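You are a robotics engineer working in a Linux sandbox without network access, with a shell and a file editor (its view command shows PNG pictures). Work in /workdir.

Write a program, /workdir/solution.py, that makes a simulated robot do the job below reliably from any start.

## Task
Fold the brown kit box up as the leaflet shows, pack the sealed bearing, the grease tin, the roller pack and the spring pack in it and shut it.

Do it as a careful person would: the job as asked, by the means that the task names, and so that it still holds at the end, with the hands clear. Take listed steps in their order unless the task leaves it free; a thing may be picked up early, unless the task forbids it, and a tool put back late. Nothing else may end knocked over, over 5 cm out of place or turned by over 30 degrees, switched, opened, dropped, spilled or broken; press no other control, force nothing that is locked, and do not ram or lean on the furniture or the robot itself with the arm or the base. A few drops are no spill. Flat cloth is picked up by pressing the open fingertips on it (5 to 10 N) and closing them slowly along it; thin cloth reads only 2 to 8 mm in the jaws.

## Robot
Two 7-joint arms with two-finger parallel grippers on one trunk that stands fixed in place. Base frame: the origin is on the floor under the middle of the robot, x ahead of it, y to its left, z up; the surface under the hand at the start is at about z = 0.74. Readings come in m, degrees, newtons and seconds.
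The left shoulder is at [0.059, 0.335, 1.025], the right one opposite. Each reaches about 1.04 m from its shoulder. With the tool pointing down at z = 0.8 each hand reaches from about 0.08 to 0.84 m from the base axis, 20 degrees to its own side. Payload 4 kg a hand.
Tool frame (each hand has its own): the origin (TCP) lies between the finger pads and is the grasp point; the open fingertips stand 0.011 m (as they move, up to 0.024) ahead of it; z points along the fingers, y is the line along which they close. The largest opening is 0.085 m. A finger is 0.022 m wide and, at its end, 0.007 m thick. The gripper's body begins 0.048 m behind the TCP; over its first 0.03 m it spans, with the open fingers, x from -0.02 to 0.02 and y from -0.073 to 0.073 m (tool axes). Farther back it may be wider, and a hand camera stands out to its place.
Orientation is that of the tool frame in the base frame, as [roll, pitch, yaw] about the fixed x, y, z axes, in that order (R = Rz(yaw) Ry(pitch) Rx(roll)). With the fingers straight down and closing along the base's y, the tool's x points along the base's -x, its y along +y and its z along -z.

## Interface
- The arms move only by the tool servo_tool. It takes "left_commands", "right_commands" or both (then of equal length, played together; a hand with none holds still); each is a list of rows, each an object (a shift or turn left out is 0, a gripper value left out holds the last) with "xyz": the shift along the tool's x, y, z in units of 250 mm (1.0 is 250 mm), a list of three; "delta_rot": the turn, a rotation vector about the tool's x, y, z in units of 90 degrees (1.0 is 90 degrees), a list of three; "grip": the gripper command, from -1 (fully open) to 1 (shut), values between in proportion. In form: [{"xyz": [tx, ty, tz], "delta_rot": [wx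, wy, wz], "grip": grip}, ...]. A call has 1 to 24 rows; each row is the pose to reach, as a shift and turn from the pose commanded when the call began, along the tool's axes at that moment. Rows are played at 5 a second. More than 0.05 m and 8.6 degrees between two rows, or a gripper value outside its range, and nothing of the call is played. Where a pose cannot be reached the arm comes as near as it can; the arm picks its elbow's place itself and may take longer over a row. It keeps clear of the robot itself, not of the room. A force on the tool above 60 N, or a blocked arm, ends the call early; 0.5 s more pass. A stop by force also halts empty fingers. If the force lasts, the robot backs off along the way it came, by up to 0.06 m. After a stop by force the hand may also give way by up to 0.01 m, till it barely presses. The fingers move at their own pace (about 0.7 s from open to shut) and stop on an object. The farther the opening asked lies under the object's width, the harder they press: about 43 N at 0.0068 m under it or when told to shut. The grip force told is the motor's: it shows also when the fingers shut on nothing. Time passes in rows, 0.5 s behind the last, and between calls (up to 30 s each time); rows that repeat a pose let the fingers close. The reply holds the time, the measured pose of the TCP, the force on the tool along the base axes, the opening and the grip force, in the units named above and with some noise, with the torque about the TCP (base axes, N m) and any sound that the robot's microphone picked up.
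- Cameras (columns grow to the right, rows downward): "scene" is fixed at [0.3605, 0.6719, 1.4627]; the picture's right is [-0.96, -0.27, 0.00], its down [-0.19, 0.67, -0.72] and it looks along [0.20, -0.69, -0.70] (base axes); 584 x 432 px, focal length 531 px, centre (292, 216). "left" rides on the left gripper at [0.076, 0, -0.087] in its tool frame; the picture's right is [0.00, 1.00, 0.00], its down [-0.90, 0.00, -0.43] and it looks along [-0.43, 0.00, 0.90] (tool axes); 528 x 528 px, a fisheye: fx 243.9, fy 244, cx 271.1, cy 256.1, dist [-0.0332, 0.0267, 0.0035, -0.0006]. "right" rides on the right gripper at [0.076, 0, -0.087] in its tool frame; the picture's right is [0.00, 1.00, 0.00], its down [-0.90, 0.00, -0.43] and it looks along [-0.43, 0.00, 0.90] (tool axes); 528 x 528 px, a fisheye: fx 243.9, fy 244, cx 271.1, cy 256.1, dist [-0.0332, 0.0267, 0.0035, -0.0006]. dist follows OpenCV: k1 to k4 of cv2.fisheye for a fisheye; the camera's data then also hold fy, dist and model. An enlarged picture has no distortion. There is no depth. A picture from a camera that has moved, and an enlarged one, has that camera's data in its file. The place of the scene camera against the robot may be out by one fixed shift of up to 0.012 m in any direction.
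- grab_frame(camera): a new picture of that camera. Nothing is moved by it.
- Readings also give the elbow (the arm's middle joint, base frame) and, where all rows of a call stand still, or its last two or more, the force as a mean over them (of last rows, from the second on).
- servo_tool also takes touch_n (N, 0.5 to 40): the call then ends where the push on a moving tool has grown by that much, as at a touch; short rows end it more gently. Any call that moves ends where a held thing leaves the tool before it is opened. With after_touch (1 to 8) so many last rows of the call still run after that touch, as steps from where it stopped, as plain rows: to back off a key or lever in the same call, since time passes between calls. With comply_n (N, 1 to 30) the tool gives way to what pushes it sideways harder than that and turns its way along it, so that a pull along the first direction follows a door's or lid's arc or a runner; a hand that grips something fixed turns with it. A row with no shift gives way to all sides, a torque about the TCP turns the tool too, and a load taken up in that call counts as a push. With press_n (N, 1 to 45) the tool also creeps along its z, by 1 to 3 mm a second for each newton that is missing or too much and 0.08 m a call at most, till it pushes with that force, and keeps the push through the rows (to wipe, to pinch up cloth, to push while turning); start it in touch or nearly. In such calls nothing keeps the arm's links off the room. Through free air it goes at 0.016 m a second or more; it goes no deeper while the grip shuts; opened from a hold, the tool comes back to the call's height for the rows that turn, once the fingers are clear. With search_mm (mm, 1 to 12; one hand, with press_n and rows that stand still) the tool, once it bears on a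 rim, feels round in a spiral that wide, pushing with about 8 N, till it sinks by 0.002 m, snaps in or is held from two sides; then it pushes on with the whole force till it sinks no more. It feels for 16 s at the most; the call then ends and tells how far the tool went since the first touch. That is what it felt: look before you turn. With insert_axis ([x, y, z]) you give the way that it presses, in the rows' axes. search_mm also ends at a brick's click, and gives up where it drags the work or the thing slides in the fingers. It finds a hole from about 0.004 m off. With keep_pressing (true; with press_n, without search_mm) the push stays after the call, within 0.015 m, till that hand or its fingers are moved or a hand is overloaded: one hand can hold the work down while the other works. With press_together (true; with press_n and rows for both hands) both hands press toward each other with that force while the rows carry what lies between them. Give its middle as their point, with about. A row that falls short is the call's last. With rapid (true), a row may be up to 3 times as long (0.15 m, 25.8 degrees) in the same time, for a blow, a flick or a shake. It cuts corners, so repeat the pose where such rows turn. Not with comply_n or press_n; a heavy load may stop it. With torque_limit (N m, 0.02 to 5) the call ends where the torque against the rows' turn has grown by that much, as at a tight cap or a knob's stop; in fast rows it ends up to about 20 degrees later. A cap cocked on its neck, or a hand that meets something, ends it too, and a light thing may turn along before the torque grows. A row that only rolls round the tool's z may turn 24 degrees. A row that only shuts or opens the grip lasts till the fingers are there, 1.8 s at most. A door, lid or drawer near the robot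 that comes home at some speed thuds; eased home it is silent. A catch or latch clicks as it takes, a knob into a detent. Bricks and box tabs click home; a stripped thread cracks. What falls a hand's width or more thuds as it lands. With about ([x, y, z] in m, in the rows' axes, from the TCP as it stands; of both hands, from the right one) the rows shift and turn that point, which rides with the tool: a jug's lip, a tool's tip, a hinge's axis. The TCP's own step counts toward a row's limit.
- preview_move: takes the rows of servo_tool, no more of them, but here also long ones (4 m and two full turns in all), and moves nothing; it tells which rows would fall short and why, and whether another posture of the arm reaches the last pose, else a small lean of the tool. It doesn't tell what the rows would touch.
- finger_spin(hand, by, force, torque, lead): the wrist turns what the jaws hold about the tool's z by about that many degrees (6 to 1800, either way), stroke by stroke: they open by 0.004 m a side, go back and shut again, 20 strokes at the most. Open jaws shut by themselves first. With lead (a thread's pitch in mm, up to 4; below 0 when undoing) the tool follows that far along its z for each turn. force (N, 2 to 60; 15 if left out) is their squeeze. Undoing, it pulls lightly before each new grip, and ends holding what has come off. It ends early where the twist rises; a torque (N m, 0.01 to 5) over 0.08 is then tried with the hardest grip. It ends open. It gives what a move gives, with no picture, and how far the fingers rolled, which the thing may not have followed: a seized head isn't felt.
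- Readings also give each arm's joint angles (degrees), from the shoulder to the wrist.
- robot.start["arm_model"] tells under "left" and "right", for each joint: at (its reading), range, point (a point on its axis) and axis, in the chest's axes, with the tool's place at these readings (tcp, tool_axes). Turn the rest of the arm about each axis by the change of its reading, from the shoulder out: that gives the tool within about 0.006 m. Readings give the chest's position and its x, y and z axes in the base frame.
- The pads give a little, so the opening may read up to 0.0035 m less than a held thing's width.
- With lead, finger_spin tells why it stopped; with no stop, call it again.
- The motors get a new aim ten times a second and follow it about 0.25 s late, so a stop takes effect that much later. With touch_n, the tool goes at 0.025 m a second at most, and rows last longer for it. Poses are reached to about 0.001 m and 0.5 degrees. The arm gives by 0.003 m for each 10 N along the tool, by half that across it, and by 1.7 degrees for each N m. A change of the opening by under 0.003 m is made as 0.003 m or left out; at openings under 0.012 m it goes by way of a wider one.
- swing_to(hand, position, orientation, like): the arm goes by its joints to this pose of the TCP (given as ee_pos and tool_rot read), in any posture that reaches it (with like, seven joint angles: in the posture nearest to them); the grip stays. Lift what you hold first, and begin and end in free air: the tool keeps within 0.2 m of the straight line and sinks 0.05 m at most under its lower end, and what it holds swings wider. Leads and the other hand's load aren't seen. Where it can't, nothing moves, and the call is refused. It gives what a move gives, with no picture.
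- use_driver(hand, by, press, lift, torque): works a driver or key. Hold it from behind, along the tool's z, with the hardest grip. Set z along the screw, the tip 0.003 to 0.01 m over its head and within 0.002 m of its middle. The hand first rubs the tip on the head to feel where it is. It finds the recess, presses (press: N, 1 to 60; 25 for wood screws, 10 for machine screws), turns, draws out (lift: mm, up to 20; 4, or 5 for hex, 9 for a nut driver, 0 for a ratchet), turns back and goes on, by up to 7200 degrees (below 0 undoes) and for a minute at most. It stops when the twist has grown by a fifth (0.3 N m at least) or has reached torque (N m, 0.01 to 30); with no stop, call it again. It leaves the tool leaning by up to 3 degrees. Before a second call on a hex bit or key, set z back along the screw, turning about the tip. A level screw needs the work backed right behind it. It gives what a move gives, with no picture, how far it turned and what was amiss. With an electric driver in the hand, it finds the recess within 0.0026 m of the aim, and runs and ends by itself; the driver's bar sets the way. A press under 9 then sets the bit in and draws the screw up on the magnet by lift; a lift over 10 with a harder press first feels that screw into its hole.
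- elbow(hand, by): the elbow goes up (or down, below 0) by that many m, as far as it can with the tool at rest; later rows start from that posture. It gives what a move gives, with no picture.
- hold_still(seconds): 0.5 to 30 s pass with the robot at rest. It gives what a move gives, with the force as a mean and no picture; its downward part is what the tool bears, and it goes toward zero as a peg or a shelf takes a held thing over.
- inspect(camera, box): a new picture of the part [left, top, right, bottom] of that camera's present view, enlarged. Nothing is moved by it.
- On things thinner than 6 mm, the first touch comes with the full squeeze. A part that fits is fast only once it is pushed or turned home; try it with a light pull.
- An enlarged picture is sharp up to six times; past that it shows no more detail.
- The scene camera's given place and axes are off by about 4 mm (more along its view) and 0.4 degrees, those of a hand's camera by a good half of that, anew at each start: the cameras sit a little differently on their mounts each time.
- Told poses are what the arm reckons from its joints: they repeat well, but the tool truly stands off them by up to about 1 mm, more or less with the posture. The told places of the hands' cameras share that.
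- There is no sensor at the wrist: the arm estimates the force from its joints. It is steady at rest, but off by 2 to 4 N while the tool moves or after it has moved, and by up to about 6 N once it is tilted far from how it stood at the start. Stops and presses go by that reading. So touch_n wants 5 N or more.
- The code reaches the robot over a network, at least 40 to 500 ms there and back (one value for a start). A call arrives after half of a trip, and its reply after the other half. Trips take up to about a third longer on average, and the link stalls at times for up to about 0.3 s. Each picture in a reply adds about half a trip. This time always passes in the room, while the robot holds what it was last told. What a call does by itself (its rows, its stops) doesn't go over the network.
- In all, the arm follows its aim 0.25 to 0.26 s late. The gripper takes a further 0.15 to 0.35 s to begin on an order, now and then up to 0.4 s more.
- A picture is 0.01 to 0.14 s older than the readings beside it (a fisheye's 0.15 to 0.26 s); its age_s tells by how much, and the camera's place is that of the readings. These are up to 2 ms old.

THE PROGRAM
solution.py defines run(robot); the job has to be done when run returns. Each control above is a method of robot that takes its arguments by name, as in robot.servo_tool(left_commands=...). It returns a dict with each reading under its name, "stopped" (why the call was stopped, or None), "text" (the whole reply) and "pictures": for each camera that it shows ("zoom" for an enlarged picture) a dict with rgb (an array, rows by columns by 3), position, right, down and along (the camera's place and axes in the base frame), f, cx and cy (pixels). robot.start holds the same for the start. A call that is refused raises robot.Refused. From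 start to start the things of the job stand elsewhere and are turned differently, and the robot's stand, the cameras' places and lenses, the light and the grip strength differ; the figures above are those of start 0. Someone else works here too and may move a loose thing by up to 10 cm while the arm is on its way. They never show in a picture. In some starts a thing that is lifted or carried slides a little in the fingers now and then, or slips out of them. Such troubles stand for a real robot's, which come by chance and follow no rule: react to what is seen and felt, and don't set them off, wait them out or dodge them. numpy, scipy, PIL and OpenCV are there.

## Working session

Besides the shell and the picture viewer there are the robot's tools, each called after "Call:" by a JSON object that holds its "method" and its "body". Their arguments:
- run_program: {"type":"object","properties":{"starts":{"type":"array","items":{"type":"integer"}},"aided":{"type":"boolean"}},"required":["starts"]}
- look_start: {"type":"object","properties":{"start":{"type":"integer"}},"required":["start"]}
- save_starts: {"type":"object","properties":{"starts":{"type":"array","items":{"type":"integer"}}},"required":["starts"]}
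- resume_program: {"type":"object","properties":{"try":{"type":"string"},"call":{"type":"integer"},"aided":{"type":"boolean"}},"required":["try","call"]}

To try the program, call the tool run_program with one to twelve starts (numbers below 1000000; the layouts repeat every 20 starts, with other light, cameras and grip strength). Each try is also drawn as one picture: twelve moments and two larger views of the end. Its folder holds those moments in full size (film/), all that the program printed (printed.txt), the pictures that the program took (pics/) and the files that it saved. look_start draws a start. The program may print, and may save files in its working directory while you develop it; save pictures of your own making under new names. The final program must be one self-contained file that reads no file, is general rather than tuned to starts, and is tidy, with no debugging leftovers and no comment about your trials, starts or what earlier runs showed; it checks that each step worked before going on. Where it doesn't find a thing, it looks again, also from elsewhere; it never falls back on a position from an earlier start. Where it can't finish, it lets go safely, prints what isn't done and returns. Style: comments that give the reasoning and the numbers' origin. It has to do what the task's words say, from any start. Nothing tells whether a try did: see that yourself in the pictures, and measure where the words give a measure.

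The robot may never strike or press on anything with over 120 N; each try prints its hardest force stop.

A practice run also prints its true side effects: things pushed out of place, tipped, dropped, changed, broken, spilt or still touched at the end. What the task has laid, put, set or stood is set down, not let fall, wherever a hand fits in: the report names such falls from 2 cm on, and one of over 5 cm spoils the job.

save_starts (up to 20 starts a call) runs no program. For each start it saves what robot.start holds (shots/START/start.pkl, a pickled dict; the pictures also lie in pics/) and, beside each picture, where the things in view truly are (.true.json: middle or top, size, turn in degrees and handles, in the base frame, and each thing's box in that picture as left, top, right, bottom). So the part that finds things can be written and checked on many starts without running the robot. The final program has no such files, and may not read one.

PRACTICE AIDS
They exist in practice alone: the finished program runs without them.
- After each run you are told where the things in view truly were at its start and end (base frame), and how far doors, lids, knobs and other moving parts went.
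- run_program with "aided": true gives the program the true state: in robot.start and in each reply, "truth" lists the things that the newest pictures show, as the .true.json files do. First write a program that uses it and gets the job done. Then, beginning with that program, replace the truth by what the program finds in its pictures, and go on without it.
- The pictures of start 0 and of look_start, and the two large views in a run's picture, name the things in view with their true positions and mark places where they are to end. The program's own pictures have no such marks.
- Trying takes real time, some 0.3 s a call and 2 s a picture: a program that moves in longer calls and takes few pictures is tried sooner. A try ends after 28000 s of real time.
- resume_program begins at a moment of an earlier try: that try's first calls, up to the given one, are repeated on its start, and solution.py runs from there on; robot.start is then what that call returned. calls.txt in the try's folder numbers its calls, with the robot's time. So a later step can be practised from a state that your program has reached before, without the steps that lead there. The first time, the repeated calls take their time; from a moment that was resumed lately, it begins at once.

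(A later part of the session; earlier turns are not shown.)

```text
truly, parts that move: brown kit box left lid wing turns from 90 (shut) to 0 (open) degrees: 0 at the start, 0 to 98.4 on the way, 87.8 at the end; brown kit box lid turns from 90 (shut) to 0 (open) degrees: -0 at the start, -0.1 to 92.4 on the way, 92.4 at the end; brown kit box back wall turns from 90 (shut) to 0 (open) degrees: -0 at the start, -0.1 to 90.7 on the way, 88.3 at the end; brown kit box left back ear turns from 90 (shut) to 0 (open) degrees: 0 at the start, -0.1 to 172 on the way, 94.1 at the end; brown kit box lid flap turns from 90 (shut) to 0 (open) degrees: 0 at the start, -0.9 to 103.7 on the way, 87.4 at the end; brown kit box right lid wing turns from 90 (shut) to 0 (open) degrees: 0 at the start, 0 to 100.4 on the way, 87.8 at the end; brown kit box right back ear turns from 90 (shut) to 0 (open) degrees: 0 at the start, 0 to 171.1 on the way, 94.1 at the end; brown kit box right front ear turns from 90 (shut) to 0 (open) degrees: -0 at the start, -0 to 172 on the way, 89.6 at the end
The box is folded, packed and shut.

start 113: the program ran to its end; ended at 1321 s after 576 calls; force stops 0; side effects: none; picture: runs/089_start113/film.png
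truly, at the start (base frame, m): brown kit box middle [0.451, 0.114, 0.741], turned 139.0 degrees; sealed bearing middle [0.385, 0.38, 0.749], turned -143.0 degrees; brown kit box inside top [0.45, 0.113, 0.743], turned 139.0 degrees; grease tin middle [0.488, 0.403, 0.75], turned 17.0 degrees; roller pack middle [0.548, -0.274, 0.751], turned 84.0 degrees; spring pack middle [0.41, -0.198, 0.751], turned 44.0 degrees; brown kit box right front ear middle [0.445, 0.269, 0.741], turned to -0.0 degrees (shut 90.0, open 0.0); brown kit box inner wall middle [0.56, 0.24, 0.741], turned to -0.0 degrees (shut 90.0, open 0.0); brown kit box wall top middle [0.542, 0.219, 0.741], turned to -0.0 degrees (shut 90.0, open 0.0); brown kit box front wall middle [0.524, 0.198, 0.741], turned to -0.0 degrees (shut 90.0, open 0.0); brown kit box lid middle [0.308, -0.05, 0.741], turned to -0.0 degrees (shut 90.0, open 0.0); brown kit box left lid wing middle [0.379, -0.115, 0.741], turned to 0.0 degrees (shut 90.0, open 0.0); brown kit box back wall middle [0.378, 0.03, 0.741], turned to -0.0 degrees (shut 90.0, open 0.0); brown kit box left back ear middle [0.458, -0.039, 0.741], turned to 0.0 degrees (shut 90.0, open 0.0); brown kit box right side middle [0.371, 0.184, 0.741], turned to 0.0 degrees (shut 90.0, open 0.0); brown kit box right lid wing middle [0.234, 0.011, 0.741], turned to -0.0 degrees (shut 90.0, open 0.0)
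truly, at the end (base frame, m): brown kit box inside top [0.503, 0.142, 0.743], turned 179.0 degrees; brown kit box wall top middle [0.505, 0.227, 0.791], turned to 90.4 degrees (shut 90.0, open 0.0); brown kit box right front ear middle [0.452, 0.228, 0.766], turned to 89.6 degrees (shut 90.0, open 0.0); brown kit box lid flap middle [0.504, 0.22, 0.769], turned to 88.9 degrees (shut 90.0, open 0.0); brown kit box front wall middle [0.505, 0.231, 0.766], turned to 89.4 degrees (shut 90.0, open 0.0); brown kit box inner wall middle [0.505, 0.223, 0.766], turned to 88.8 degrees (shut 90.0, open 0.0); brown kit box lid middle [0.503, 0.138, 0.79], turned to 91.1 degrees (shut 90.0, open 0.0); brown kit box right lid wing middle [0.425, 0.143, 0.771], turned to 87.7 degrees (shut 90.0, open 0.0); brown kit box right side middle [0.421, 0.146, 0.766], turned to 89.2 degrees (shut 90.0, open 0.0); brown kit box back wall middle [0.501, 0.057, 0.766], turned to 89.4 degrees (shut 90.0, open 0.0); brown kit box left lid wing middle [0.58, 0.139, 0.771], turned to 87.7 degrees (shut 90.0, open 0.0); brown kit box left side middle [0.584, 0.142, 0.766], turned to 89.2 degrees (shut 90.0, open 0.0); yellow plug middle [0.369, -0.352, 0.747], turned -90.0 degrees; yellow lead middle [0.522, -0.352, 0.743]; yellow plug middle [0.369, -0.398, 0.747], turned -90.0 degrees; box leaflet middle [0.803, -0.037, 0.873], turned -106.0 degrees
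truly, parts that move: brown kit box right front ear turns from 90 (shut) to 0 (open) degrees: -0 at the start, -1.2 to 169 on the way, 89.6 at the end; brown kit box inner wall turns from 90 (shut) to 0 (open) degrees: -0 at the start, -0 to 110.3 on the way, 88.8 at the end; brown kit box wall top turns from 90 (shut) to 0 (open) degrees: -0 at the start, -0 to 98.7 on the way, 90.4 at the end; brown kit box front wall turns from 90 (shut) to 0 (open) degrees: -0 at the start, -0 to 97.8 on the way, 89.4 at the end; brown kit box lid turns from 90 (shut) to 0 (open) degrees: -0 at the start, -0.2 to 91.1 on the way, 91.1 at the end; brown kit box left lid wing turns from 90 (shut) to 0 (open) degrees: 0 at the start, -0.1 to 97.9 on the way, 87.7 at the end; brown kit box back wall turns from 90 (shut) to 0 (open) degrees: -0 at the start, -1.6 to 90.7 on the way, 89.4 at the end; brown kit box left back ear turns from 90 (shut) to 0 (open) degrees: 0 at the start, -0.1 to 169.3 on the way, 94.2 at the end
The box is folded, packed and shut.

start 114: the program ran to its end; ended at 980 s after 526 calls; force stops 0; side effects: none; picture: runs/089_start114/film.png
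truly, at the start (base frame, m): brown kit box middle [0.576, -0.012, 0.741], turned 176.0 degrees; sealed bearing middle [0.682, 0.298, 0.749], turned -146.0 degrees; brown kit box inside top [0.576, -0.014, 0.743], turned 176.0 degrees; grease tin middle [0.448, 0.281, 0.75], turned -159.0 degrees; roller pack middle [0.449, -0.339, 0.751], turned -174.0 degrees; spring pack middle [0.406, -0.148, 0.751], turned -122.0 degrees; brown kit box right lid wing middle [0.466, -0.226, 0.741], turned to 0.0 degrees (shut 90.0, open 0.0); brown kit box lid middle [0.562, -0.229, 0.741], turned to 0.0 degrees (shut 90.0, open 0.0); brown kit box lid flap middle [0.556, -0.33, 0.741], turned to 0.0 degrees (shut 90.0, open 0.0); brown kit box right back ear middle [0.464, -0.116, 0.741], turned to 0.0 degrees (shut 90.0, open 0.0); brown kit box back wall middle [0.569, -0.123, 0.741], turned to -0.0 degrees (shut 90.0, open 0.0); yellow plug middle [0.419, -0.402, 0.747], turned -90.0 degrees; brown kit box inner wall middle [0.587, 0.154, 0.741], turned to 0.0 degrees (shut 90.0, open 0.0); brown kit box right front ear middle [0.478, 0.107, 0.741], turned to -0.0 degrees (shut 90.0, open 0.0); yellow lead middle [0.572, -0.402, 0.743]; brown kit box left lid wing middle [0.658, -0.238, 0.741], turned to 0.0 degrees (shut 90.0, open 0.0)
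truly, at the end (base frame, m): brown kit box inside top [0.537, 0.008, 0.743], turned 179.0 degrees; brown kit box wall top middle [0.538, 0.094, 0.791], turned to 89.1 degrees (shut 90.0, open 0.0); brown kit box lid flap middle [0.538, 0.086, 0.769], turned to 89.4 degrees (shut 90.0, open 0.0); brown kit box right front ear middle [0.486, 0.094, 0.766], turned to 89.6 degrees (shut 90.0, open 0.0); brown kit box front wall middle [0.538, 0.097, 0.766], turned to 89.4 degrees (shut 90.0, open 0.0); brown kit box inner wall middle [0.538, 0.09, 0.766], turned to 90.1 degrees (shut 90.0, open 0.0); brown kit box lid middle [0.537, 0.005, 0.79], turned to 90.7 degrees (shut 90.0, open 0.0); brown kit box right lid wing middle [0.459, 0.009, 0.771], turned to 87.7 degrees (shut 90.0, open 0.0); brown kit box right side middle [0.455, 0.011, 0.766], turned to 89.2 degrees (shut 90.0, open 0.0); brown kit box back wall middle [0.536, -0.077, 0.766], turned to 89.7 degrees (shut 90.0, open 0.0); brown kit box left lid wing middle [0.615, 0.007, 0.771], turned to 87.7 degrees (shut 90.0, open 0.0); brown kit box left side middle [0.619, 0.009, 0.766], turned to 89.2 degrees (shut 90.0, open 0.0); brown kit box left back ear middle [0.59, -0.072, 0.766], turned to 93.2 degrees (shut 90.0, open 0.0); yellow plug middle [0.419, -0.402, 0.747], turned -90.0 degrees; yellow plug middle [0.419, -0.448, 0.747], turned -90.0 degrees; yellow lead middle [0.572, -0.402, 0.743]
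truly, parts that move: brown kit box right lid wing turns from 90 (shut) to 0 (open) degrees: 0 at the start, 0 to 102.7 on the way, 87.7 at the end; brown kit box lid turns from 90 (shut) to 0 (open) degrees: 0 at the start, -0.2 to 90.7 on the way, 90.7 at the end; brown kit box lid flap turns from 90 (shut) to 0 (open) degrees: 0 at the start, -0.5 to 103.9 on the way, 89.4 at the end; brown kit box right back ear turns from 90 (shut) to 0 (open) degrees: 0 at the start, -0.1 to 172 on the way, 93.9 at the end; brown kit box back wall turns from 90 (shut) to 0 (open) degrees: -0 at the start, -0.7 to 90.6 on the way, 89.7 at the end; brown kit box inner wall turns from 90 (shut) to 0 (open) degrees: 0 at the start, 0 to 110 on the way, 90.1 at the end; brown kit box right front ear turns from 90 (shut) to 0 (open) degrees: -0 at the start, -0 to 172 on the way, 89.6 at the end; brown kit box left lid wing turns from 90 (shut) to 0 (open) degrees: 0 at the start, -0.1 to 99.5 on the way, 87.7 at the end
The box is folded, packed and shut.

start 115: the program ran to its end; ended at 1014 s after 528 calls; force stops 0; side effects: none; picture: runs/089_start115/film.png
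truly, at the start (base frame, m): brown kit box middle [0.559, 0.0, 0.741], turned 166.0 degrees; sealed bearing middle [0.514, 0.284, 0.749], turned -166.0 degrees; brown kit box inside top [0.559, -0.002, 0.743], turned 166.0 degrees; grease tin middle [0.795, 0.276, 0.75], turned -34.0 degrees; roller pack middle [0.765, -0.266, 0.751], turned -55.0 degrees; spring pack middle [0.684, -0.292, 0.751], turned -14.0 degrees; brown kit box right front ear middle [0.483, 0.134, 0.741], turned to -0.0 degrees (shut 90.0, open 0.0); brown kit box inner wall middle [0.599, 0.162, 0.741], turned to 0.0 degrees (shut 90.0, open 0.0); brown kit box wall top middle [0.592, 0.135, 0.741], turned to -0.0 degrees (shut 90.0, open 0.0); brown kit box front wall middle [0.586, 0.108, 0.741], turned to -0.0 degrees (shut 90.0, open 0.0); brown kit box lid flap middle [0.485, -0.31, 0.741], turned to 0.0 degrees (shut 90.0, open 0.0); brown kit box lid middle [0.508, -0.211, 0.741], turned to 0.0 degrees (shut 90.0, open 0.0); brown kit box right lid wing middle [0.414, -0.192, 0.741], turned to 0.0 degrees (shut 90.0, open 0.0); brown kit box left lid wing middle [0.601, -0.237, 0.741], turned to 0.0 degrees (shut 90.0, open 0.0); brown kit box right side middle [0.456, 0.025, 0.741], turned to 0.0 degrees (shut 90.0, open 0.0); brown kit box back wall middle [0.533, -0.108, 0.741], turned to -0.0 degrees (shut 90.0, open 0.0)
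truly, at the end (base frame, m): brown kit box inside top [0.528, -0.008, 0.743], turned 178.0 degrees; brown kit box wall top middle [0.531, 0.078, 0.791], turned to 89.3 degrees (shut 90.0, open 0.0); brown kit box right front ear middle [0.479, 0.079, 0.766], turned to 89.6 degrees (shut 90.0, open 0.0); brown kit box lid flap middle [0.531, 0.07, 0.769], turned to 88.8 degrees (shut 90.0, open 0.0); brown kit box front wall middle [0.531, 0.081, 0.766], turned to 89.4 degrees (shut 90.0, open 0.0); brown kit box inner wall middle [0.531, 0.074, 0.766], turned to 89.9 degrees (shut 90.0, open 0.0); brown kit box lid middle [0.528, -0.011, 0.79], turned to 91.2 degrees (shut 90.0, open 0.0); brown kit box right lid wing middle [0.45, -0.006, 0.771], turned to 87.7 degrees (shut 90.0, open 0.0); brown kit box right side middle [0.446, -0.003, 0.766], turned to 89.2 degrees (shut 90.0, open 0.0); brown kit box back wall middle [0.525, -0.093, 0.766], turned to 89.2 degrees (shut 90.0, open 0.0); brown kit box left lid wing middle [0.606, -0.011, 0.771], turned to 87.7 degrees (shut 90.0, open 0.0); brown kit box left side middle [0.61, -0.009, 0.766], turned to 89.2 degrees (shut 90.0, open 0.0); yellow plug middle [0.469, -0.452, 0.747], turned -90.0 degrees; yellow plug middle [0.469, -0.498, 0.747], turned -90.0 degrees; yellow lead middle [0.622, -0.452, 0.743]
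truly, parts that move: brown kit box right front ear turns from 90 (shut) to 0 (open) degrees: -0 at the start, -0 to 170.3 on the way, 89.6 at the end; brown kit box inner wall turns from 90 (shut) to 0 (open) degrees: 0 at the start, 0 to 110.7 on the way, 89.9 at the end; brown kit box wall top turns from 90 (shut) to 0 (open) degrees: -0 at the start, -0 to 98.1 on the way, 89.3 at the end; brown kit box front wall turns from 90 (shut) to 0 (open) degrees: -0 at the start, -0 to 98.2 on the way, 89.4 at the end; brown kit box lid flap turns from 90 (shut) to 0 (open) degrees: 0 at the start, -0.4 to 104.4 on the way, 88.8 at the end; brown kit box lid turns from 90 (shut) to 0 (open) degrees: 0 at the start, -1.3 to 91.2 on the way, 91.2 at the end; brown kit box right lid wing turns from 90 (shut) to 0 (open) degrees: 0 at the start, -0.2 to 100 on the way, 87.7 at the end; brown kit box left lid wing turns from 90 (shut) to 0 (open) degrees: 0 at the start, -0.2 to 100.7 on the way, 87.7 at the end
The box is folded, packed and shut.

start 116: the program ran to its end; ended at 1369 s after 629 calls; force stops 0; side effects: none; picture: runs/089_start116/film.png
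truly, at the start (base frame, m): brown kit box middle [0.545, -0.032, 0.741], turned -152.0 degrees; sealed bearing middle [0.429, 0.268, 0.749], turned 156.0 degrees; brown kit box inside top [0.546, -0.033, 0.743], turned -152.0 degrees; grease tin middle [0.701, 0.253, 0.75], turned 26.0 degrees; roller pack middle [0.44, -0.363, 0.751], turned 117.0 degrees; spring pack middle [0.579, -0.398, 0.751], turned -73.0 degrees; brown kit box right lid wing middle [0.566, -0.271, 0.741], turned to 0.0 degrees (shut 90.0, open 0.0); yellow lead middle [0.572, -0.452, 0.743]; brown kit box inner wall middle [0.466, 0.115, 0.741], turned to 0.0 degrees (shut 90.0, open 0.0); brown kit box left front ear middle [0.585, 0.118, 0.741], turned to -0.0 degrees (shut 90.0, open 0.0); brown kit box wall top middle [0.479, 0.091, 0.741], turned to -0.0 degrees (shut 90.0, open 0.0); brown kit box right back ear middle [0.505, -0.179, 0.741], turned to 0.0 degrees (shut 90.0, open 0.0); brown kit box lid middle [0.649, -0.223, 0.741], turned to 0.0 degrees (shut 90.0, open 0.0); brown kit box front wall middle [0.492, 0.066, 0.741], turned to -0.0 degrees (shut 90.0, open 0.0); brown kit box lid flap middle [0.697, -0.312, 0.741], turned to 0.0 degrees (shut 90.0, open 0.0); yellow plug middle [0.419, -0.452, 0.747], turned -90.0 degrees
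truly, at the end (base frame, m): brown kit box inside top [0.544, 0.056, 0.743], turned 179.0 degrees; brown kit box wall top middle [0.544, 0.141, 0.79], turned to 90.6 degrees (shut 90.0, open 0.0); brown kit box lid flap middle [0.544, 0.134, 0.769], turned to 89.7 degrees (shut 90.0, open 0.0); brown kit box right front ear middle [0.492, 0.142, 0.766], turned to 89.6 degrees (shut 90.0, open 0.0); brown kit box front wall middle [0.544, 0.145, 0.766], turned to 89.4 degrees (shut 90.0, open 0.0); brown kit box inner wall middle [0.544, 0.138, 0.766], turned to 88.6 degrees (shut 90.0, open 0.0); brown kit box lid middle [0.544, 0.053, 0.79], turned to 90.5 degrees (shut 90.0, open 0.0); brown kit box right lid wing middle [0.466, 0.057, 0.771], turned to 87.7 degrees (shut 90.0, open 0.0); brown kit box right side middle [0.462, 0.059, 0.766], turned to 89.2 degrees (shut 90.0, open 0.0); brown kit box back wall middle [0.543, -0.029, 0.766], turned to 90.0 degrees (shut 90.0, open 0.0); brown kit box left lid wing middle [0.621, 0.055, 0.771], turned to 87.7 degrees (shut 90.0, open 0.0); brown kit box left side middle [0.625, 0.057, 0.766], turned to 89.2 degrees (shut 90.0, open 0.0); brown kit box left back ear middle [0.597, -0.025, 0.766], turned to 91.1 degrees (shut 90.0, open 0.0); yellow plug middle [0.419, -0.452, 0.747], turned -90.0 degrees; yellow lead middle [0.572, -0.452, 0.743]
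truly, parts that move: brown kit box right lid wing turns from 90 (shut) to 0 (open) degrees: 0 at the start, 0 to 103.1 on the way, 87.7 at the end; brown kit box inner wall turns from 90 (shut) to 0 (open) degrees: 0 at the start, 0 to 111.6 on the way, 88.6 at the end; brown kit box left front ear turns from 90 (shut) to 0 (open) degrees: -0 at the start, -0 to 169.8 on the way, 89.6 at the end; brown kit box wall top turns from 90 (shut) to 0 (open) degrees: -0 at the start, -0 to 98.1 on the way, 90.6 at the end; brown kit box right back ear turns from 90 (shut) to 0 (open) degrees: 0 at the start, -0.1 to 169.5 on the way, 91.1 at the end; brown kit box lid turns from 90 (shut) to 0 (open) degrees: 0 at the start, -0.2 to 90.5 on the way, 90.5 at the end; brown kit box front wall turns from 90 (shut) to 0 (open) degrees: -0 at the start, -0 to 97.8 on the way, 89.4 at the end; brown kit box lid flap turns from 90 (shut) to 0 (open) degrees: 0 at the start, -1.2 to 107 on the way, 89.7 at the end
The box is folded, packed and shut.

start 117: the program ran to its end; ended at 1453 s after 584 calls; force stops 0; side effects: none; picture: runs/089_start117/film.png
truly, at the start (base frame, m): brown kit box middle [0.631, -0.03, 0.741], turned -167.0 degrees; sealed bearing middle [0.85, 0.191, 0.749], turned 72.0 degrees; brown kit box inside top [0.631, -0.032, 0.743], turned -167.0 degrees; grease tin middle [0.558, 0.323, 0.75], turned -114.0 degrees; roller pack middle [0.49, -0.393, 0.751], turned -32.0 degrees; spring pack middle [0.686, -0.403, 0.751], turned -96.0 degrees; brown kit box right lid wing middle [0.586, -0.266, 0.741], turned to 0.0 degrees (shut 90.0, open 0.0); brown kit box right back ear middle [0.552, -0.161, 0.741], turned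 to 0.0 degrees (shut 90.0, open 0.0); brown kit box lid middle [0.679, -0.242, 0.741], turned to 0.0 degrees (shut 90.0, open 0.0); brown kit box back wall middle [0.656, -0.138, 0.741], turned to -0.0 degrees (shut 90.0, open 0.0); brown kit box right side middle [0.527, -0.053, 0.741], turned to 0.0 degrees (shut 90.0, open 0.0); brown kit box inner wall middle [0.594, 0.133, 0.741], turned to 0.0 degrees (shut 90.0, open 0.0); brown kit box lid flap middle [0.702, -0.341, 0.741], turned to 0.0 degrees (shut 90.0, open 0.0); brown kit box wall top middle [0.6, 0.106, 0.741], turned to -0.0 degrees (shut 90.0, open 0.0); brown kit box right front ear middle [0.503, 0.056, 0.741], turned to -0.0 degrees (shut 90.0, open 0.0); brown kit box front wall middle [0.606, 0.079, 0.741], turned to -0.0 degrees (shut 90.0, open 0.0)
truly, at the end (base frame, m): brown kit box middle [0.544, 0.018, 0.741], turned 179.0 degrees; sealed bearing middle [0.862, 0.188, 0.749], turned 71.0 degrees; brown kit box inside top [0.544, 0.016, 0.743], turned 179.0 degrees; grease tin middle [0.578, 0.038, 0.753], turned -115.0 degrees; roller pack middle [0.506, -0.021, 0.754], turned -1.0 degrees; spring pack middle [0.575, -0.023, 0.754], turned 180.0 degrees; brown kit box lid flap middle [0.539, -0.256, 0.867], turned to 52.1 degrees (shut 90.0, open 0.0); yellow plug middle [0.469, -0.452, 0.747], turned -90.0 degrees; brown kit box right lid wing middle [0.451, -0.177, 0.82], turned to 47.5 degrees (shut 90.0, open 0.0); yellow plug middle [0.469, -0.498, 0.747], turned -90.0 degrees; brown kit box lid middle [0.54, -0.182, 0.807], turned to -0.4 degrees (shut 90.0, open 0.0); yellow plug middle [0.469, -0.544, 0.747], turned -90.0 degrees; yellow lead middle [0.622, -0.452, 0.743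]; brown kit box left lid wing middle [0.63, -0.18, 0.82], turned to 48.0 degrees (shut 90.0, open 0.0); yellow plug middle [0.469, -0.59, 0.747], turned -90.0 degrees; yellow lead middle [0.622, -0.498, 0.743]
truly, parts that move: brown kit box right lid wing turns from 90 (shut) to 0 (open) degrees: 0 at the start, -0.3 to 93.9 on the way, 47.5 at the end; brown kit box right back ear turns from 90 (shut) to 0 (open) degrees: 0 at the start, 0 to 172 on the way, 94.4 at the end; brown kit box lid turns from 90 (shut) to 0 (open) degrees: 0 at the start, -1.5 to 11.1 on the way, -0.4 at the end; brown kit box back wall turns from 90 (shut) to 0 (open) degrees: -0 at the start, -1.9 to 30.1 on the way, 30.1 at the end; brown kit box right side turns from 90 (shut) to 0 (open) degrees: 0 at the start, 0 to 132.2 on the way, 89.8 at the end; brown kit box inner wall turns from 90 (shut) to 0 (open) degrees: 0 at the start, 0 to 100.8 on the way, 85.4 at the end; brown kit box lid flap turns from 90 (shut) to 0 (open) degrees: 0 at the start, -0.6 to 104 on the way, 52.1 at the end; brown kit box wall top turns from 90 (shut) to 0 (open) degrees: -0 at the start, -0 to 98.7 on the way, 93.7 at the end
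Not done: not all parts are packed

start 118: the program ran to its end; ended at 1034 s after 534 calls; force stops 0; side effects: none; picture: runs/089_start118/film.png
truly, at the start (base frame, m): brown kit box middle [0.408, 0.046, 0.741], turned 154.0 degrees; sealed bearing middle [0.327, 0.267, 0.749], turned -170.0 degrees; brown kit box inside top [0.408, 0.044, 0.743], turned 154.0 degrees; grease tin middle [0.524, 0.3, 0.75], turned -56.0 degrees; roller pack middle [0.462, -0.403, 0.751], turned -128.0 degrees; spring pack middle [0.588, -0.358, 0.751], turned 110.0 degrees; brown kit box inner wall middle [0.481, 0.196, 0.741], turned to 0.0 degrees (shut 90.0, open 0.0); brown kit box wall top middle [0.469, 0.171, 0.741], turned to -0.0 degrees (shut 90.0, open 0.0); brown kit box front wall middle [0.457, 0.146, 0.741], turned to -0.0 degrees (shut 90.0, open 0.0); brown kit box left front ear middle [0.553, 0.101, 0.741], turned to -0.0 degrees (shut 90.0, open 0.0); brown kit box right front ear middle [0.362, 0.193, 0.741], turned to -0.0 degrees (shut 90.0, open 0.0); box leaflet middle [0.735, 0.066, 0.873], turned -106.0 degrees; brown kit box left lid wing middle [0.399, -0.195, 0.741], turned to 0.0 degrees (shut 90.0, open 0.0); brown kit box left side middle [0.504, 0.0, 0.741], turned to -0.0 degrees (shut 90.0, open 0.0); brown kit box left back ear middle [0.456, -0.1, 0.741], turned to 0.0 degrees (shut 90.0, open 0.0); brown kit box right side middle [0.313, 0.092, 0.741], turned to 0.0 degrees (shut 90.0, open 0.0)
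truly, at the end (base frame, m): brown kit box inside top [0.419, 0.121, 0.743], turned -170.0 degrees; brown kit box wall top middle [0.404, 0.205, 0.791], turned to 89.2 degrees (shut 90.0, open 0.0); brown kit box right front ear middle [0.352, 0.195, 0.766], turned to 89.6 degrees (shut 90.0, open 0.0); brown kit box front wall middle [0.403, 0.208, 0.766], turned to 89.4 degrees (shut 90.0, open 0.0); brown kit box lid flap middle [0.405, 0.197, 0.768], turned to 86.5 degrees (shut 90.0, open 0.0); brown kit box inner wall middle [0.404, 0.201, 0.766], turned to 90.0 degrees (shut 90.0, open 0.0); brown kit box lid middle [0.42, 0.116, 0.789], turned to 93.2 degrees (shut 90.0, open 0.0); brown kit box right lid wing middle [0.343, 0.105, 0.77], turned to 87.7 degrees (shut 90.0, open 0.0); brown kit box right side middle [0.338, 0.108, 0.766], turned to 89.3 degrees (shut 90.0, open 0.0); brown kit box back wall middle [0.435, 0.036, 0.766], turned to 87.5 degrees (shut 90.0, open 0.0); brown kit box left lid wing middle [0.496, 0.133, 0.77], turned to 87.7 degrees (shut 90.0, open 0.0); brown kit box left side middle [0.499, 0.137, 0.766], turned to 89.3 degrees (shut 90.0, open 0.0); brown kit box left back ear middle [0.487, 0.05, 0.766], turned to 89.5 degrees (shut 90.0, open 0.0); box leaflet middle [0.735, 0.066, 0.873], turned -106.0 degrees
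truly, parts that move: brown kit box inner wall turns from 90 (shut) to 0 (open) degrees: 0 at the start, 0 to 110.7 on the way, 90 at the end; brown kit box wall top turns from 90 (shut) to 0 (open) degrees: -0 at the start, -0 to 98.4 on the way, 89.2 at the end; brown kit box front wall turns from 90 (shut) to 0 (open) degrees: -0 at the start, -0 to 98.2 on the way, 89.4 at the end; brown kit box left front ear turns from 90 (shut) to 0 (open) degrees: -0 at the start, -0 to 169.6 on the way, 89.6 at the end; brown kit box right front ear turns from 90 (shut) to 0 (open) degrees: -0 at the start, -1.4 to 172 on the way, 89.6 at the end; brown kit box left lid wing turns from 90 (shut) to 0 (open) degrees: 0 at the start, 0 to 99.1 on the way, 87.7 at the end; brown kit box left side turns from 90 (shut) to 0 (open) degrees: -0 at the start, -0 to 133 on the way, 89.3 at the end; brown kit box left back ear turns from 90 (shut) to 0 (open) degrees: 0 at the start, -0.1 to 170 on the way, 89.5 at the end
The box is folded, packed and shut.

start 119: the program ran to its end; ended at 1153 s after 606 calls; force stops 0; side effects: none; picture: runs/089_start119/film.png
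truly, at the start (base frame, m): brown kit box middle [0.481, 0.07, 0.741], turned -172.0 degrees; sealed bearing middle [0.338, 0.393, 0.749], turned 10.0 degrees; brown kit box inside top [0.481, 0.069, 0.743], turned -172.0 degrees; grease tin middle [0.441, 0.383, 0.75], turned -137.0 degrees; roller pack middle [0.67, -0.181, 0.751], turned 74.0 degrees; spring pack middle [0.313, -0.018, 0.751], turned -61.0 degrees; brown kit box back wall middle [0.497, -0.04, 0.741], turned to -0.0 degrees (shut 90.0, open 0.0); brown kit box right back ear middle [0.392, -0.055, 0.741], turned to 0.0 degrees (shut 90.0, open 0.0); brown kit box lid middle [0.512, -0.145, 0.741], turned to 0.0 degrees (shut 90.0, open 0.0); brown kit box right lid wing middle [0.418, -0.162, 0.741], turned to 0.0 degrees (shut 90.0, open 0.0); brown kit box inner wall middle [0.457, 0.235, 0.741], turned to 0.0 degrees (shut 90.0, open 0.0); brown kit box right side middle [0.376, 0.055, 0.741], turned to 0.0 degrees (shut 90.0, open 0.0); brown kit box left back ear middle [0.602, -0.024, 0.741], turned to 0.0 degrees (shut 90.0, open 0.0); brown kit box wall top middle [0.461, 0.208, 0.741], turned to -0.0 degrees (shut 90.0, open 0.0); brown kit box left lid wing middle [0.608, -0.134, 0.741], turned to 0.0 degrees (shut 90.0, open 0.0); brown kit box front wall middle [0.465, 0.18, 0.741], turned to -0.0 degrees (shut 90.0, open 0.0)
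truly, at the end (base frame, m): brown kit box inside top [0.481, 0.077, 0.743], turned -174.0 degrees; brown kit box wall top middle [0.472, 0.162, 0.791], turned to 89.9 degrees (shut 90.0, open 0.0); brown kit box lid flap middle [0.473, 0.155, 0.77], turned to 88.8 degrees (shut 90.0, open 0.0); brown kit box right front ear middle [0.42, 0.157, 0.766], turned to 89.6 degrees (shut 90.0, open 0.0); brown kit box front wall middle [0.472, 0.166, 0.766], turned to 89.4 degrees (shut 90.0, open 0.0); brown kit box inner wall middle [0.473, 0.158, 0.766], turned to 89.3 degrees (shut 90.0, open 0.0); brown kit box lid middle [0.482, 0.073, 0.79], turned to 91.1 degrees (shut 90.0, open 0.0); brown kit box right lid wing middle [0.404, 0.069, 0.771], turned to 87.7 degrees (shut 90.0, open 0.0); brown kit box right side middle [0.4, 0.071, 0.766], turned to 89.2 degrees (shut 90.0, open 0.0); brown kit box back wall middle [0.49, -0.007, 0.766], turned to 89.0 degrees (shut 90.0, open 0.0); brown kit box left lid wing middle [0.559, 0.085, 0.771], turned to 87.7 degrees (shut 90.0, open 0.0); brown kit box left side middle [0.562, 0.088, 0.766], turned to 89.2 degrees (shut 90.0, open 0.0); yellow plug middle [0.319, -0.352, 0.747], turned -90.0 degrees; yellow lead middle [0.472, -0.352, 0.743]; yellow plug middle [0.319, -0.398, 0.747], turned -90.0 degrees; box leaflet middle [0.797, 0.084, 0.873], turned -90.0 degrees
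truly, parts that move: brown kit box back wall turns from 90 (shut) to 0 (open) degrees: -0 at the start, -1.6 to 90.7 on the way, 89 at the end; brown kit box right back ear turns from 90 (shut) to 0 (open) degrees: 0 at the start, 0 to 171.3 on the way, 95.2 at the end; brown kit box lid turns from 90 (shut) to 0 (open) degrees: 0 at the start, -1.3 to 91.1 on the way, 91.1 at the end; brown kit box right lid wing turns from 90 (shut) to 0 (open) degrees: 0 at the start, 0 to 99.7 on the way, 87.7 at the end; brown kit box inner wall turns from 90 (shut) to 0 (open) degrees: 0 at the start, 0 to 110.8 on the way, 89.3 at the end; brown kit box right side turns from 90 (shut) to 0 (open) degrees: 0 at the start, 0 to 132.8 on the way, 89.2 at the end; brown kit box left back ear turns from 90 (shut) to 0 (open) degrees: 0 at the start, -0.2 to 169.7 on the way, 94.7 at the end; brown kit box wall top turns from 90 (shut) to 0 (open) degrees: -0 at the start, -0 to 98.1 on the way, 89.9 at the end
The box is folded, packed and shut.

start 126: the program ran to its end; ended at 1151 s after 529 calls; force stops 0; side effects: none; picture: runs/089_start126/film.png
truly, at the start (base frame, m): brown kit box middle [0.527, 0.156, 0.741], turned 164.0 degrees; sealed bearing middle [0.448, 0.379, 0.749], turned 118.0 degrees; brown kit box inside top [0.526, 0.154, 0.743], turned 164.0 degrees; grease tin middle [0.733, 0.276, 0.75], turned -156.0 degrees; roller pack middle [0.476, -0.294, 0.751], turned 5.0 degrees; spring pack middle [0.422, -0.21, 0.751], turned -53.0 degrees; brown kit box inner wall middle [0.573, 0.316, 0.741], turned to 0.0 degrees (shut 90.0, open 0.0); brown kit box right front ear middle [0.456, 0.293, 0.741], turned to -0.0 degrees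 (shut 90.0, open 0.0); brown kit box wall top middle [0.565, 0.289, 0.741], turned to -0.0 degrees (shut 90.0, open 0.0); brown kit box front wall middle [0.557, 0.263, 0.741], turned to -0.0 degrees (shut 90.0, open 0.0); brown kit box lid middle [0.467, -0.053, 0.741], turned to 0.0 degrees (shut 90.0, open 0.0); brown kit box lid flap middle [0.439, -0.151, 0.741], turned to 0.0 degrees (shut 90.0, open 0.0); brown kit box right lid wing middle [0.374, -0.03, 0.741], turned to 0.0 degrees (shut 90.0, open 0.0); brown kit box left lid wing middle [0.558, -0.083, 0.741], turned to 0.0 degrees (shut 90.0, open 0.0); brown kit box right side middle [0.425, 0.185, 0.741], turned to 0.0 degrees (shut 90.0, open 0.0); brown kit box left front ear middle [0.66, 0.235, 0.741], turned to -0.0 degrees (shut 90.0, open 0.0)
truly, at the end (base frame, m): brown kit box inside top [0.515, 0.131, 0.743], turned 177.0 degrees; brown kit box wall top middle [0.52, 0.216, 0.791], turned to 89.7 degrees (shut 90.0, open 0.0); brown kit box lid flap middle [0.52, 0.209, 0.77], turned to 88.8 degrees (shut 90.0, open 0.0); brown kit box right front ear middle [0.468, 0.219, 0.766], turned to 89.6 degrees (shut 90.0, open 0.0); brown kit box front wall middle [0.52, 0.22, 0.766], turned to 89.4 degrees (shut 90.0, open 0.0); brown kit box inner wall middle [0.52, 0.212, 0.766], turned to 89.5 degrees (shut 90.0, open 0.0); brown kit box lid middle [0.515, 0.127, 0.79], turned to 91.2 degrees (shut 90.0, open 0.0); brown kit box right lid wing middle [0.438, 0.134, 0.771], turned to 87.7 degrees (shut 90.0, open 0.0); brown kit box right side middle [0.434, 0.137, 0.766], turned to 89.2 degrees (shut 90.0, open 0.0); brown kit box back wall middle [0.511, 0.046, 0.766], turned to 89.1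 degrees (shut 90.0, open 0.0); brown kit box left lid wing middle [0.593, 0.126, 0.771], turned to 87.7 degrees (shut 90.0, open 0.0); brown kit box left side middle [0.597, 0.128, 0.766], turned to 89.2 degrees (shut 90.0, open 0.0); yellow plug middle [0.419, -0.352, 0.747], turned -90.0 degrees; yellow plug middle [0.419, -0.398, 0.747], turned -90.0 degrees; yellow lead middle [0.572, -0.352, 0.743]
truly, parts that move: brown kit box inner wall turns from 90 (shut) to 0 (open) degrees: 0 at the start, 0 to 109.8 on the way, 89.5 at the end; brown kit box right front ear turns from 90 (shut) to 0 (open) degrees: -0 at the start, -0 to 170.6 on the way, 89.6 at the end; brown kit box wall top turns from 90 (shut) to 0 (open) degrees: -0 at the start, -0 to 98.4 on the way, 89.7 at the end; brown kit box front wall turns from 90 (shut) to 0 (open) degrees: -0 at the start, -0 to 97.2 on the way, 89.4 at the end; brown kit box lid turns from 90 (shut) to 0 (open) degrees: 0 at the start, -1.5 to 91.2 on the way, 91.2 at the end; brown kit box lid flap turns from 90 (shut) to 0 (open) degrees: 0 at the start, -0.3 to 104.3 on the way, 88.8 at the end; brown kit box right lid wing turns from 90 (shut) to 0 (open) degrees: 0 at the start, 0 to 102.2 on the way, 87.7 at the end; brown kit box left lid wing turns from 90 (shut) to 0 (open) degrees: 0 at the start, 0 to 101.3 on the way, 87.7 at the end
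The box is folded, packed and shut.

start 127: the program ran to its end; ended at 1142 s after 582 calls; force stops 0; side effects: none; picture: runs/089_start127/film.png
truly, at the start (base frame, m): brown kit box middle [0.458, 0.094, 0.741], turned 153.0 degrees; sealed bearing middle [0.368, 0.309, 0.749], turned 176.0 degrees; brown kit box inside top [0.458, 0.092, 0.743], turned 153.0 degrees; grease tin middle [0.668, 0.3, 0.75], turned 169.0 degrees; roller pack middle [0.361, -0.284, 0.751], turned 72.0 degrees; spring pack middle [0.516, -0.277, 0.751], turned -130.0 degrees; brown kit box wall top middle [0.521, 0.218, 0.741], turned to -0.0 degrees (shut 90.0, open 0.0); brown kit box inner wall middle [0.533, 0.243, 0.741], turned to 0.0 degrees (shut 90.0, open 0.0); brown kit box front wall middle [0.508, 0.193, 0.741], turned to -0.0 degrees (shut 90.0, open 0.0); brown kit box right front ear middle [0.414, 0.242, 0.741], turned to -0.0 degrees (shut 90.0, open 0.0); brown kit box left front ear middle [0.603, 0.147, 0.741], turned to -0.0 degrees (shut 90.0, open 0.0); brown kit box left lid wing middle [0.445, -0.146, 0.741], turned to 0.0 degrees (shut 90.0, open 0.0); brown kit box right side middle [0.363, 0.142, 0.741], turned to 0.0 degrees (shut 90.0, open 0.0); brown kit box lid middle [0.361, -0.1, 0.741], turned to -0.0 degrees (shut 90.0, open 0.0); brown kit box left back ear middle [0.503, -0.053, 0.741], turned to 0.0 degrees (shut 90.0, open 0.0); brown kit box lid flap middle [0.315, -0.191, 0.741], turned to 0.0 degrees (shut 90.0, open 0.0)
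truly, at the end (base frame, m): brown kit box inside top [0.5, 0.127, 0.743], turned 179.0 degrees; brown kit box wall top middle [0.501, 0.213, 0.79], turned to 92.5 degrees (shut 90.0, open 0.0); brown kit box right front ear middle [0.449, 0.213, 0.766], turned to 89.6 degrees (shut 90.0, open 0.0); brown kit box front wall middle [0.502, 0.216, 0.766], turned to 89.4 degrees (shut 90.0, open 0.0); brown kit box lid flap middle [0.501, 0.205, 0.768], turned to 87.1 degrees (shut 90.0, open 0.0); brown kit box inner wall middle [0.501, 0.209, 0.766], turned to 86.6 degrees (shut 90.0, open 0.0); brown kit box lid middle [0.5, 0.122, 0.789], turned to 92.7 degrees (shut 90.0, open 0.0); brown kit box right lid wing middle [0.422, 0.127, 0.77], turned to 87.8 degrees (shut 90.0, open 0.0); brown kit box right side middle [0.418, 0.131, 0.766], turned to 89.4 degrees (shut 90.0, open 0.0); brown kit box back wall middle [0.498, 0.042, 0.766], turned to 88.0 degrees (shut 90.0, open 0.0); brown kit box left lid wing middle [0.578, 0.124, 0.77], turned to 87.8 degrees (shut 90.0, open 0.0); brown kit box left side middle [0.582, 0.128, 0.766], turned to 89.4 degrees (shut 90.0, open 0.0); box leaflet middle [0.798, -0.013, 0.873], turned -105.0 degrees; yellow plug middle [0.369, -0.402, 0.747], turned -90.0 degrees
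truly, parts that move: brown kit box wall top turns from 90 (shut) to 0 (open) degrees: -0 at the start, -0 to 98.5 on the way, 92.5 at the end; brown kit box inner wall turns from 90 (shut) to 0 (open) degrees: 0 at the start, 0 to 106.8 on the way, 86.6 at the end; brown kit box front wall turns from 90 (shut) to 0 (open) degrees: -0 at the start, -0 to 98 on the way, 89.4 at the end; brown kit box right front ear turns from 90 (shut) to 0 (open) degrees: -0 at the start, -1.3 to 172 on the way, 89.6 at the end; brown kit box left front ear turns from 90 (shut) to 0 (open) degrees: -0 at the start, -0.1 to 172 on the way, 89.6 at the end; brown kit box left lid wing turns from 90 (shut) to 0 (open) degrees: 0 at the start, 0 to 99.9 on the way, 87.8 at the end; brown kit box right side turns from 90 (shut) to 0 (open) degrees: 0 at the start, 0 to 134.9 on the way, 89.4 at the end; brown kit box lid turns from 90 (shut) to 0 (open) degrees: -0 at the start, -1.3 to 92.7 on the way, 92.7 at the end
The box is folded, packed and shut.
```

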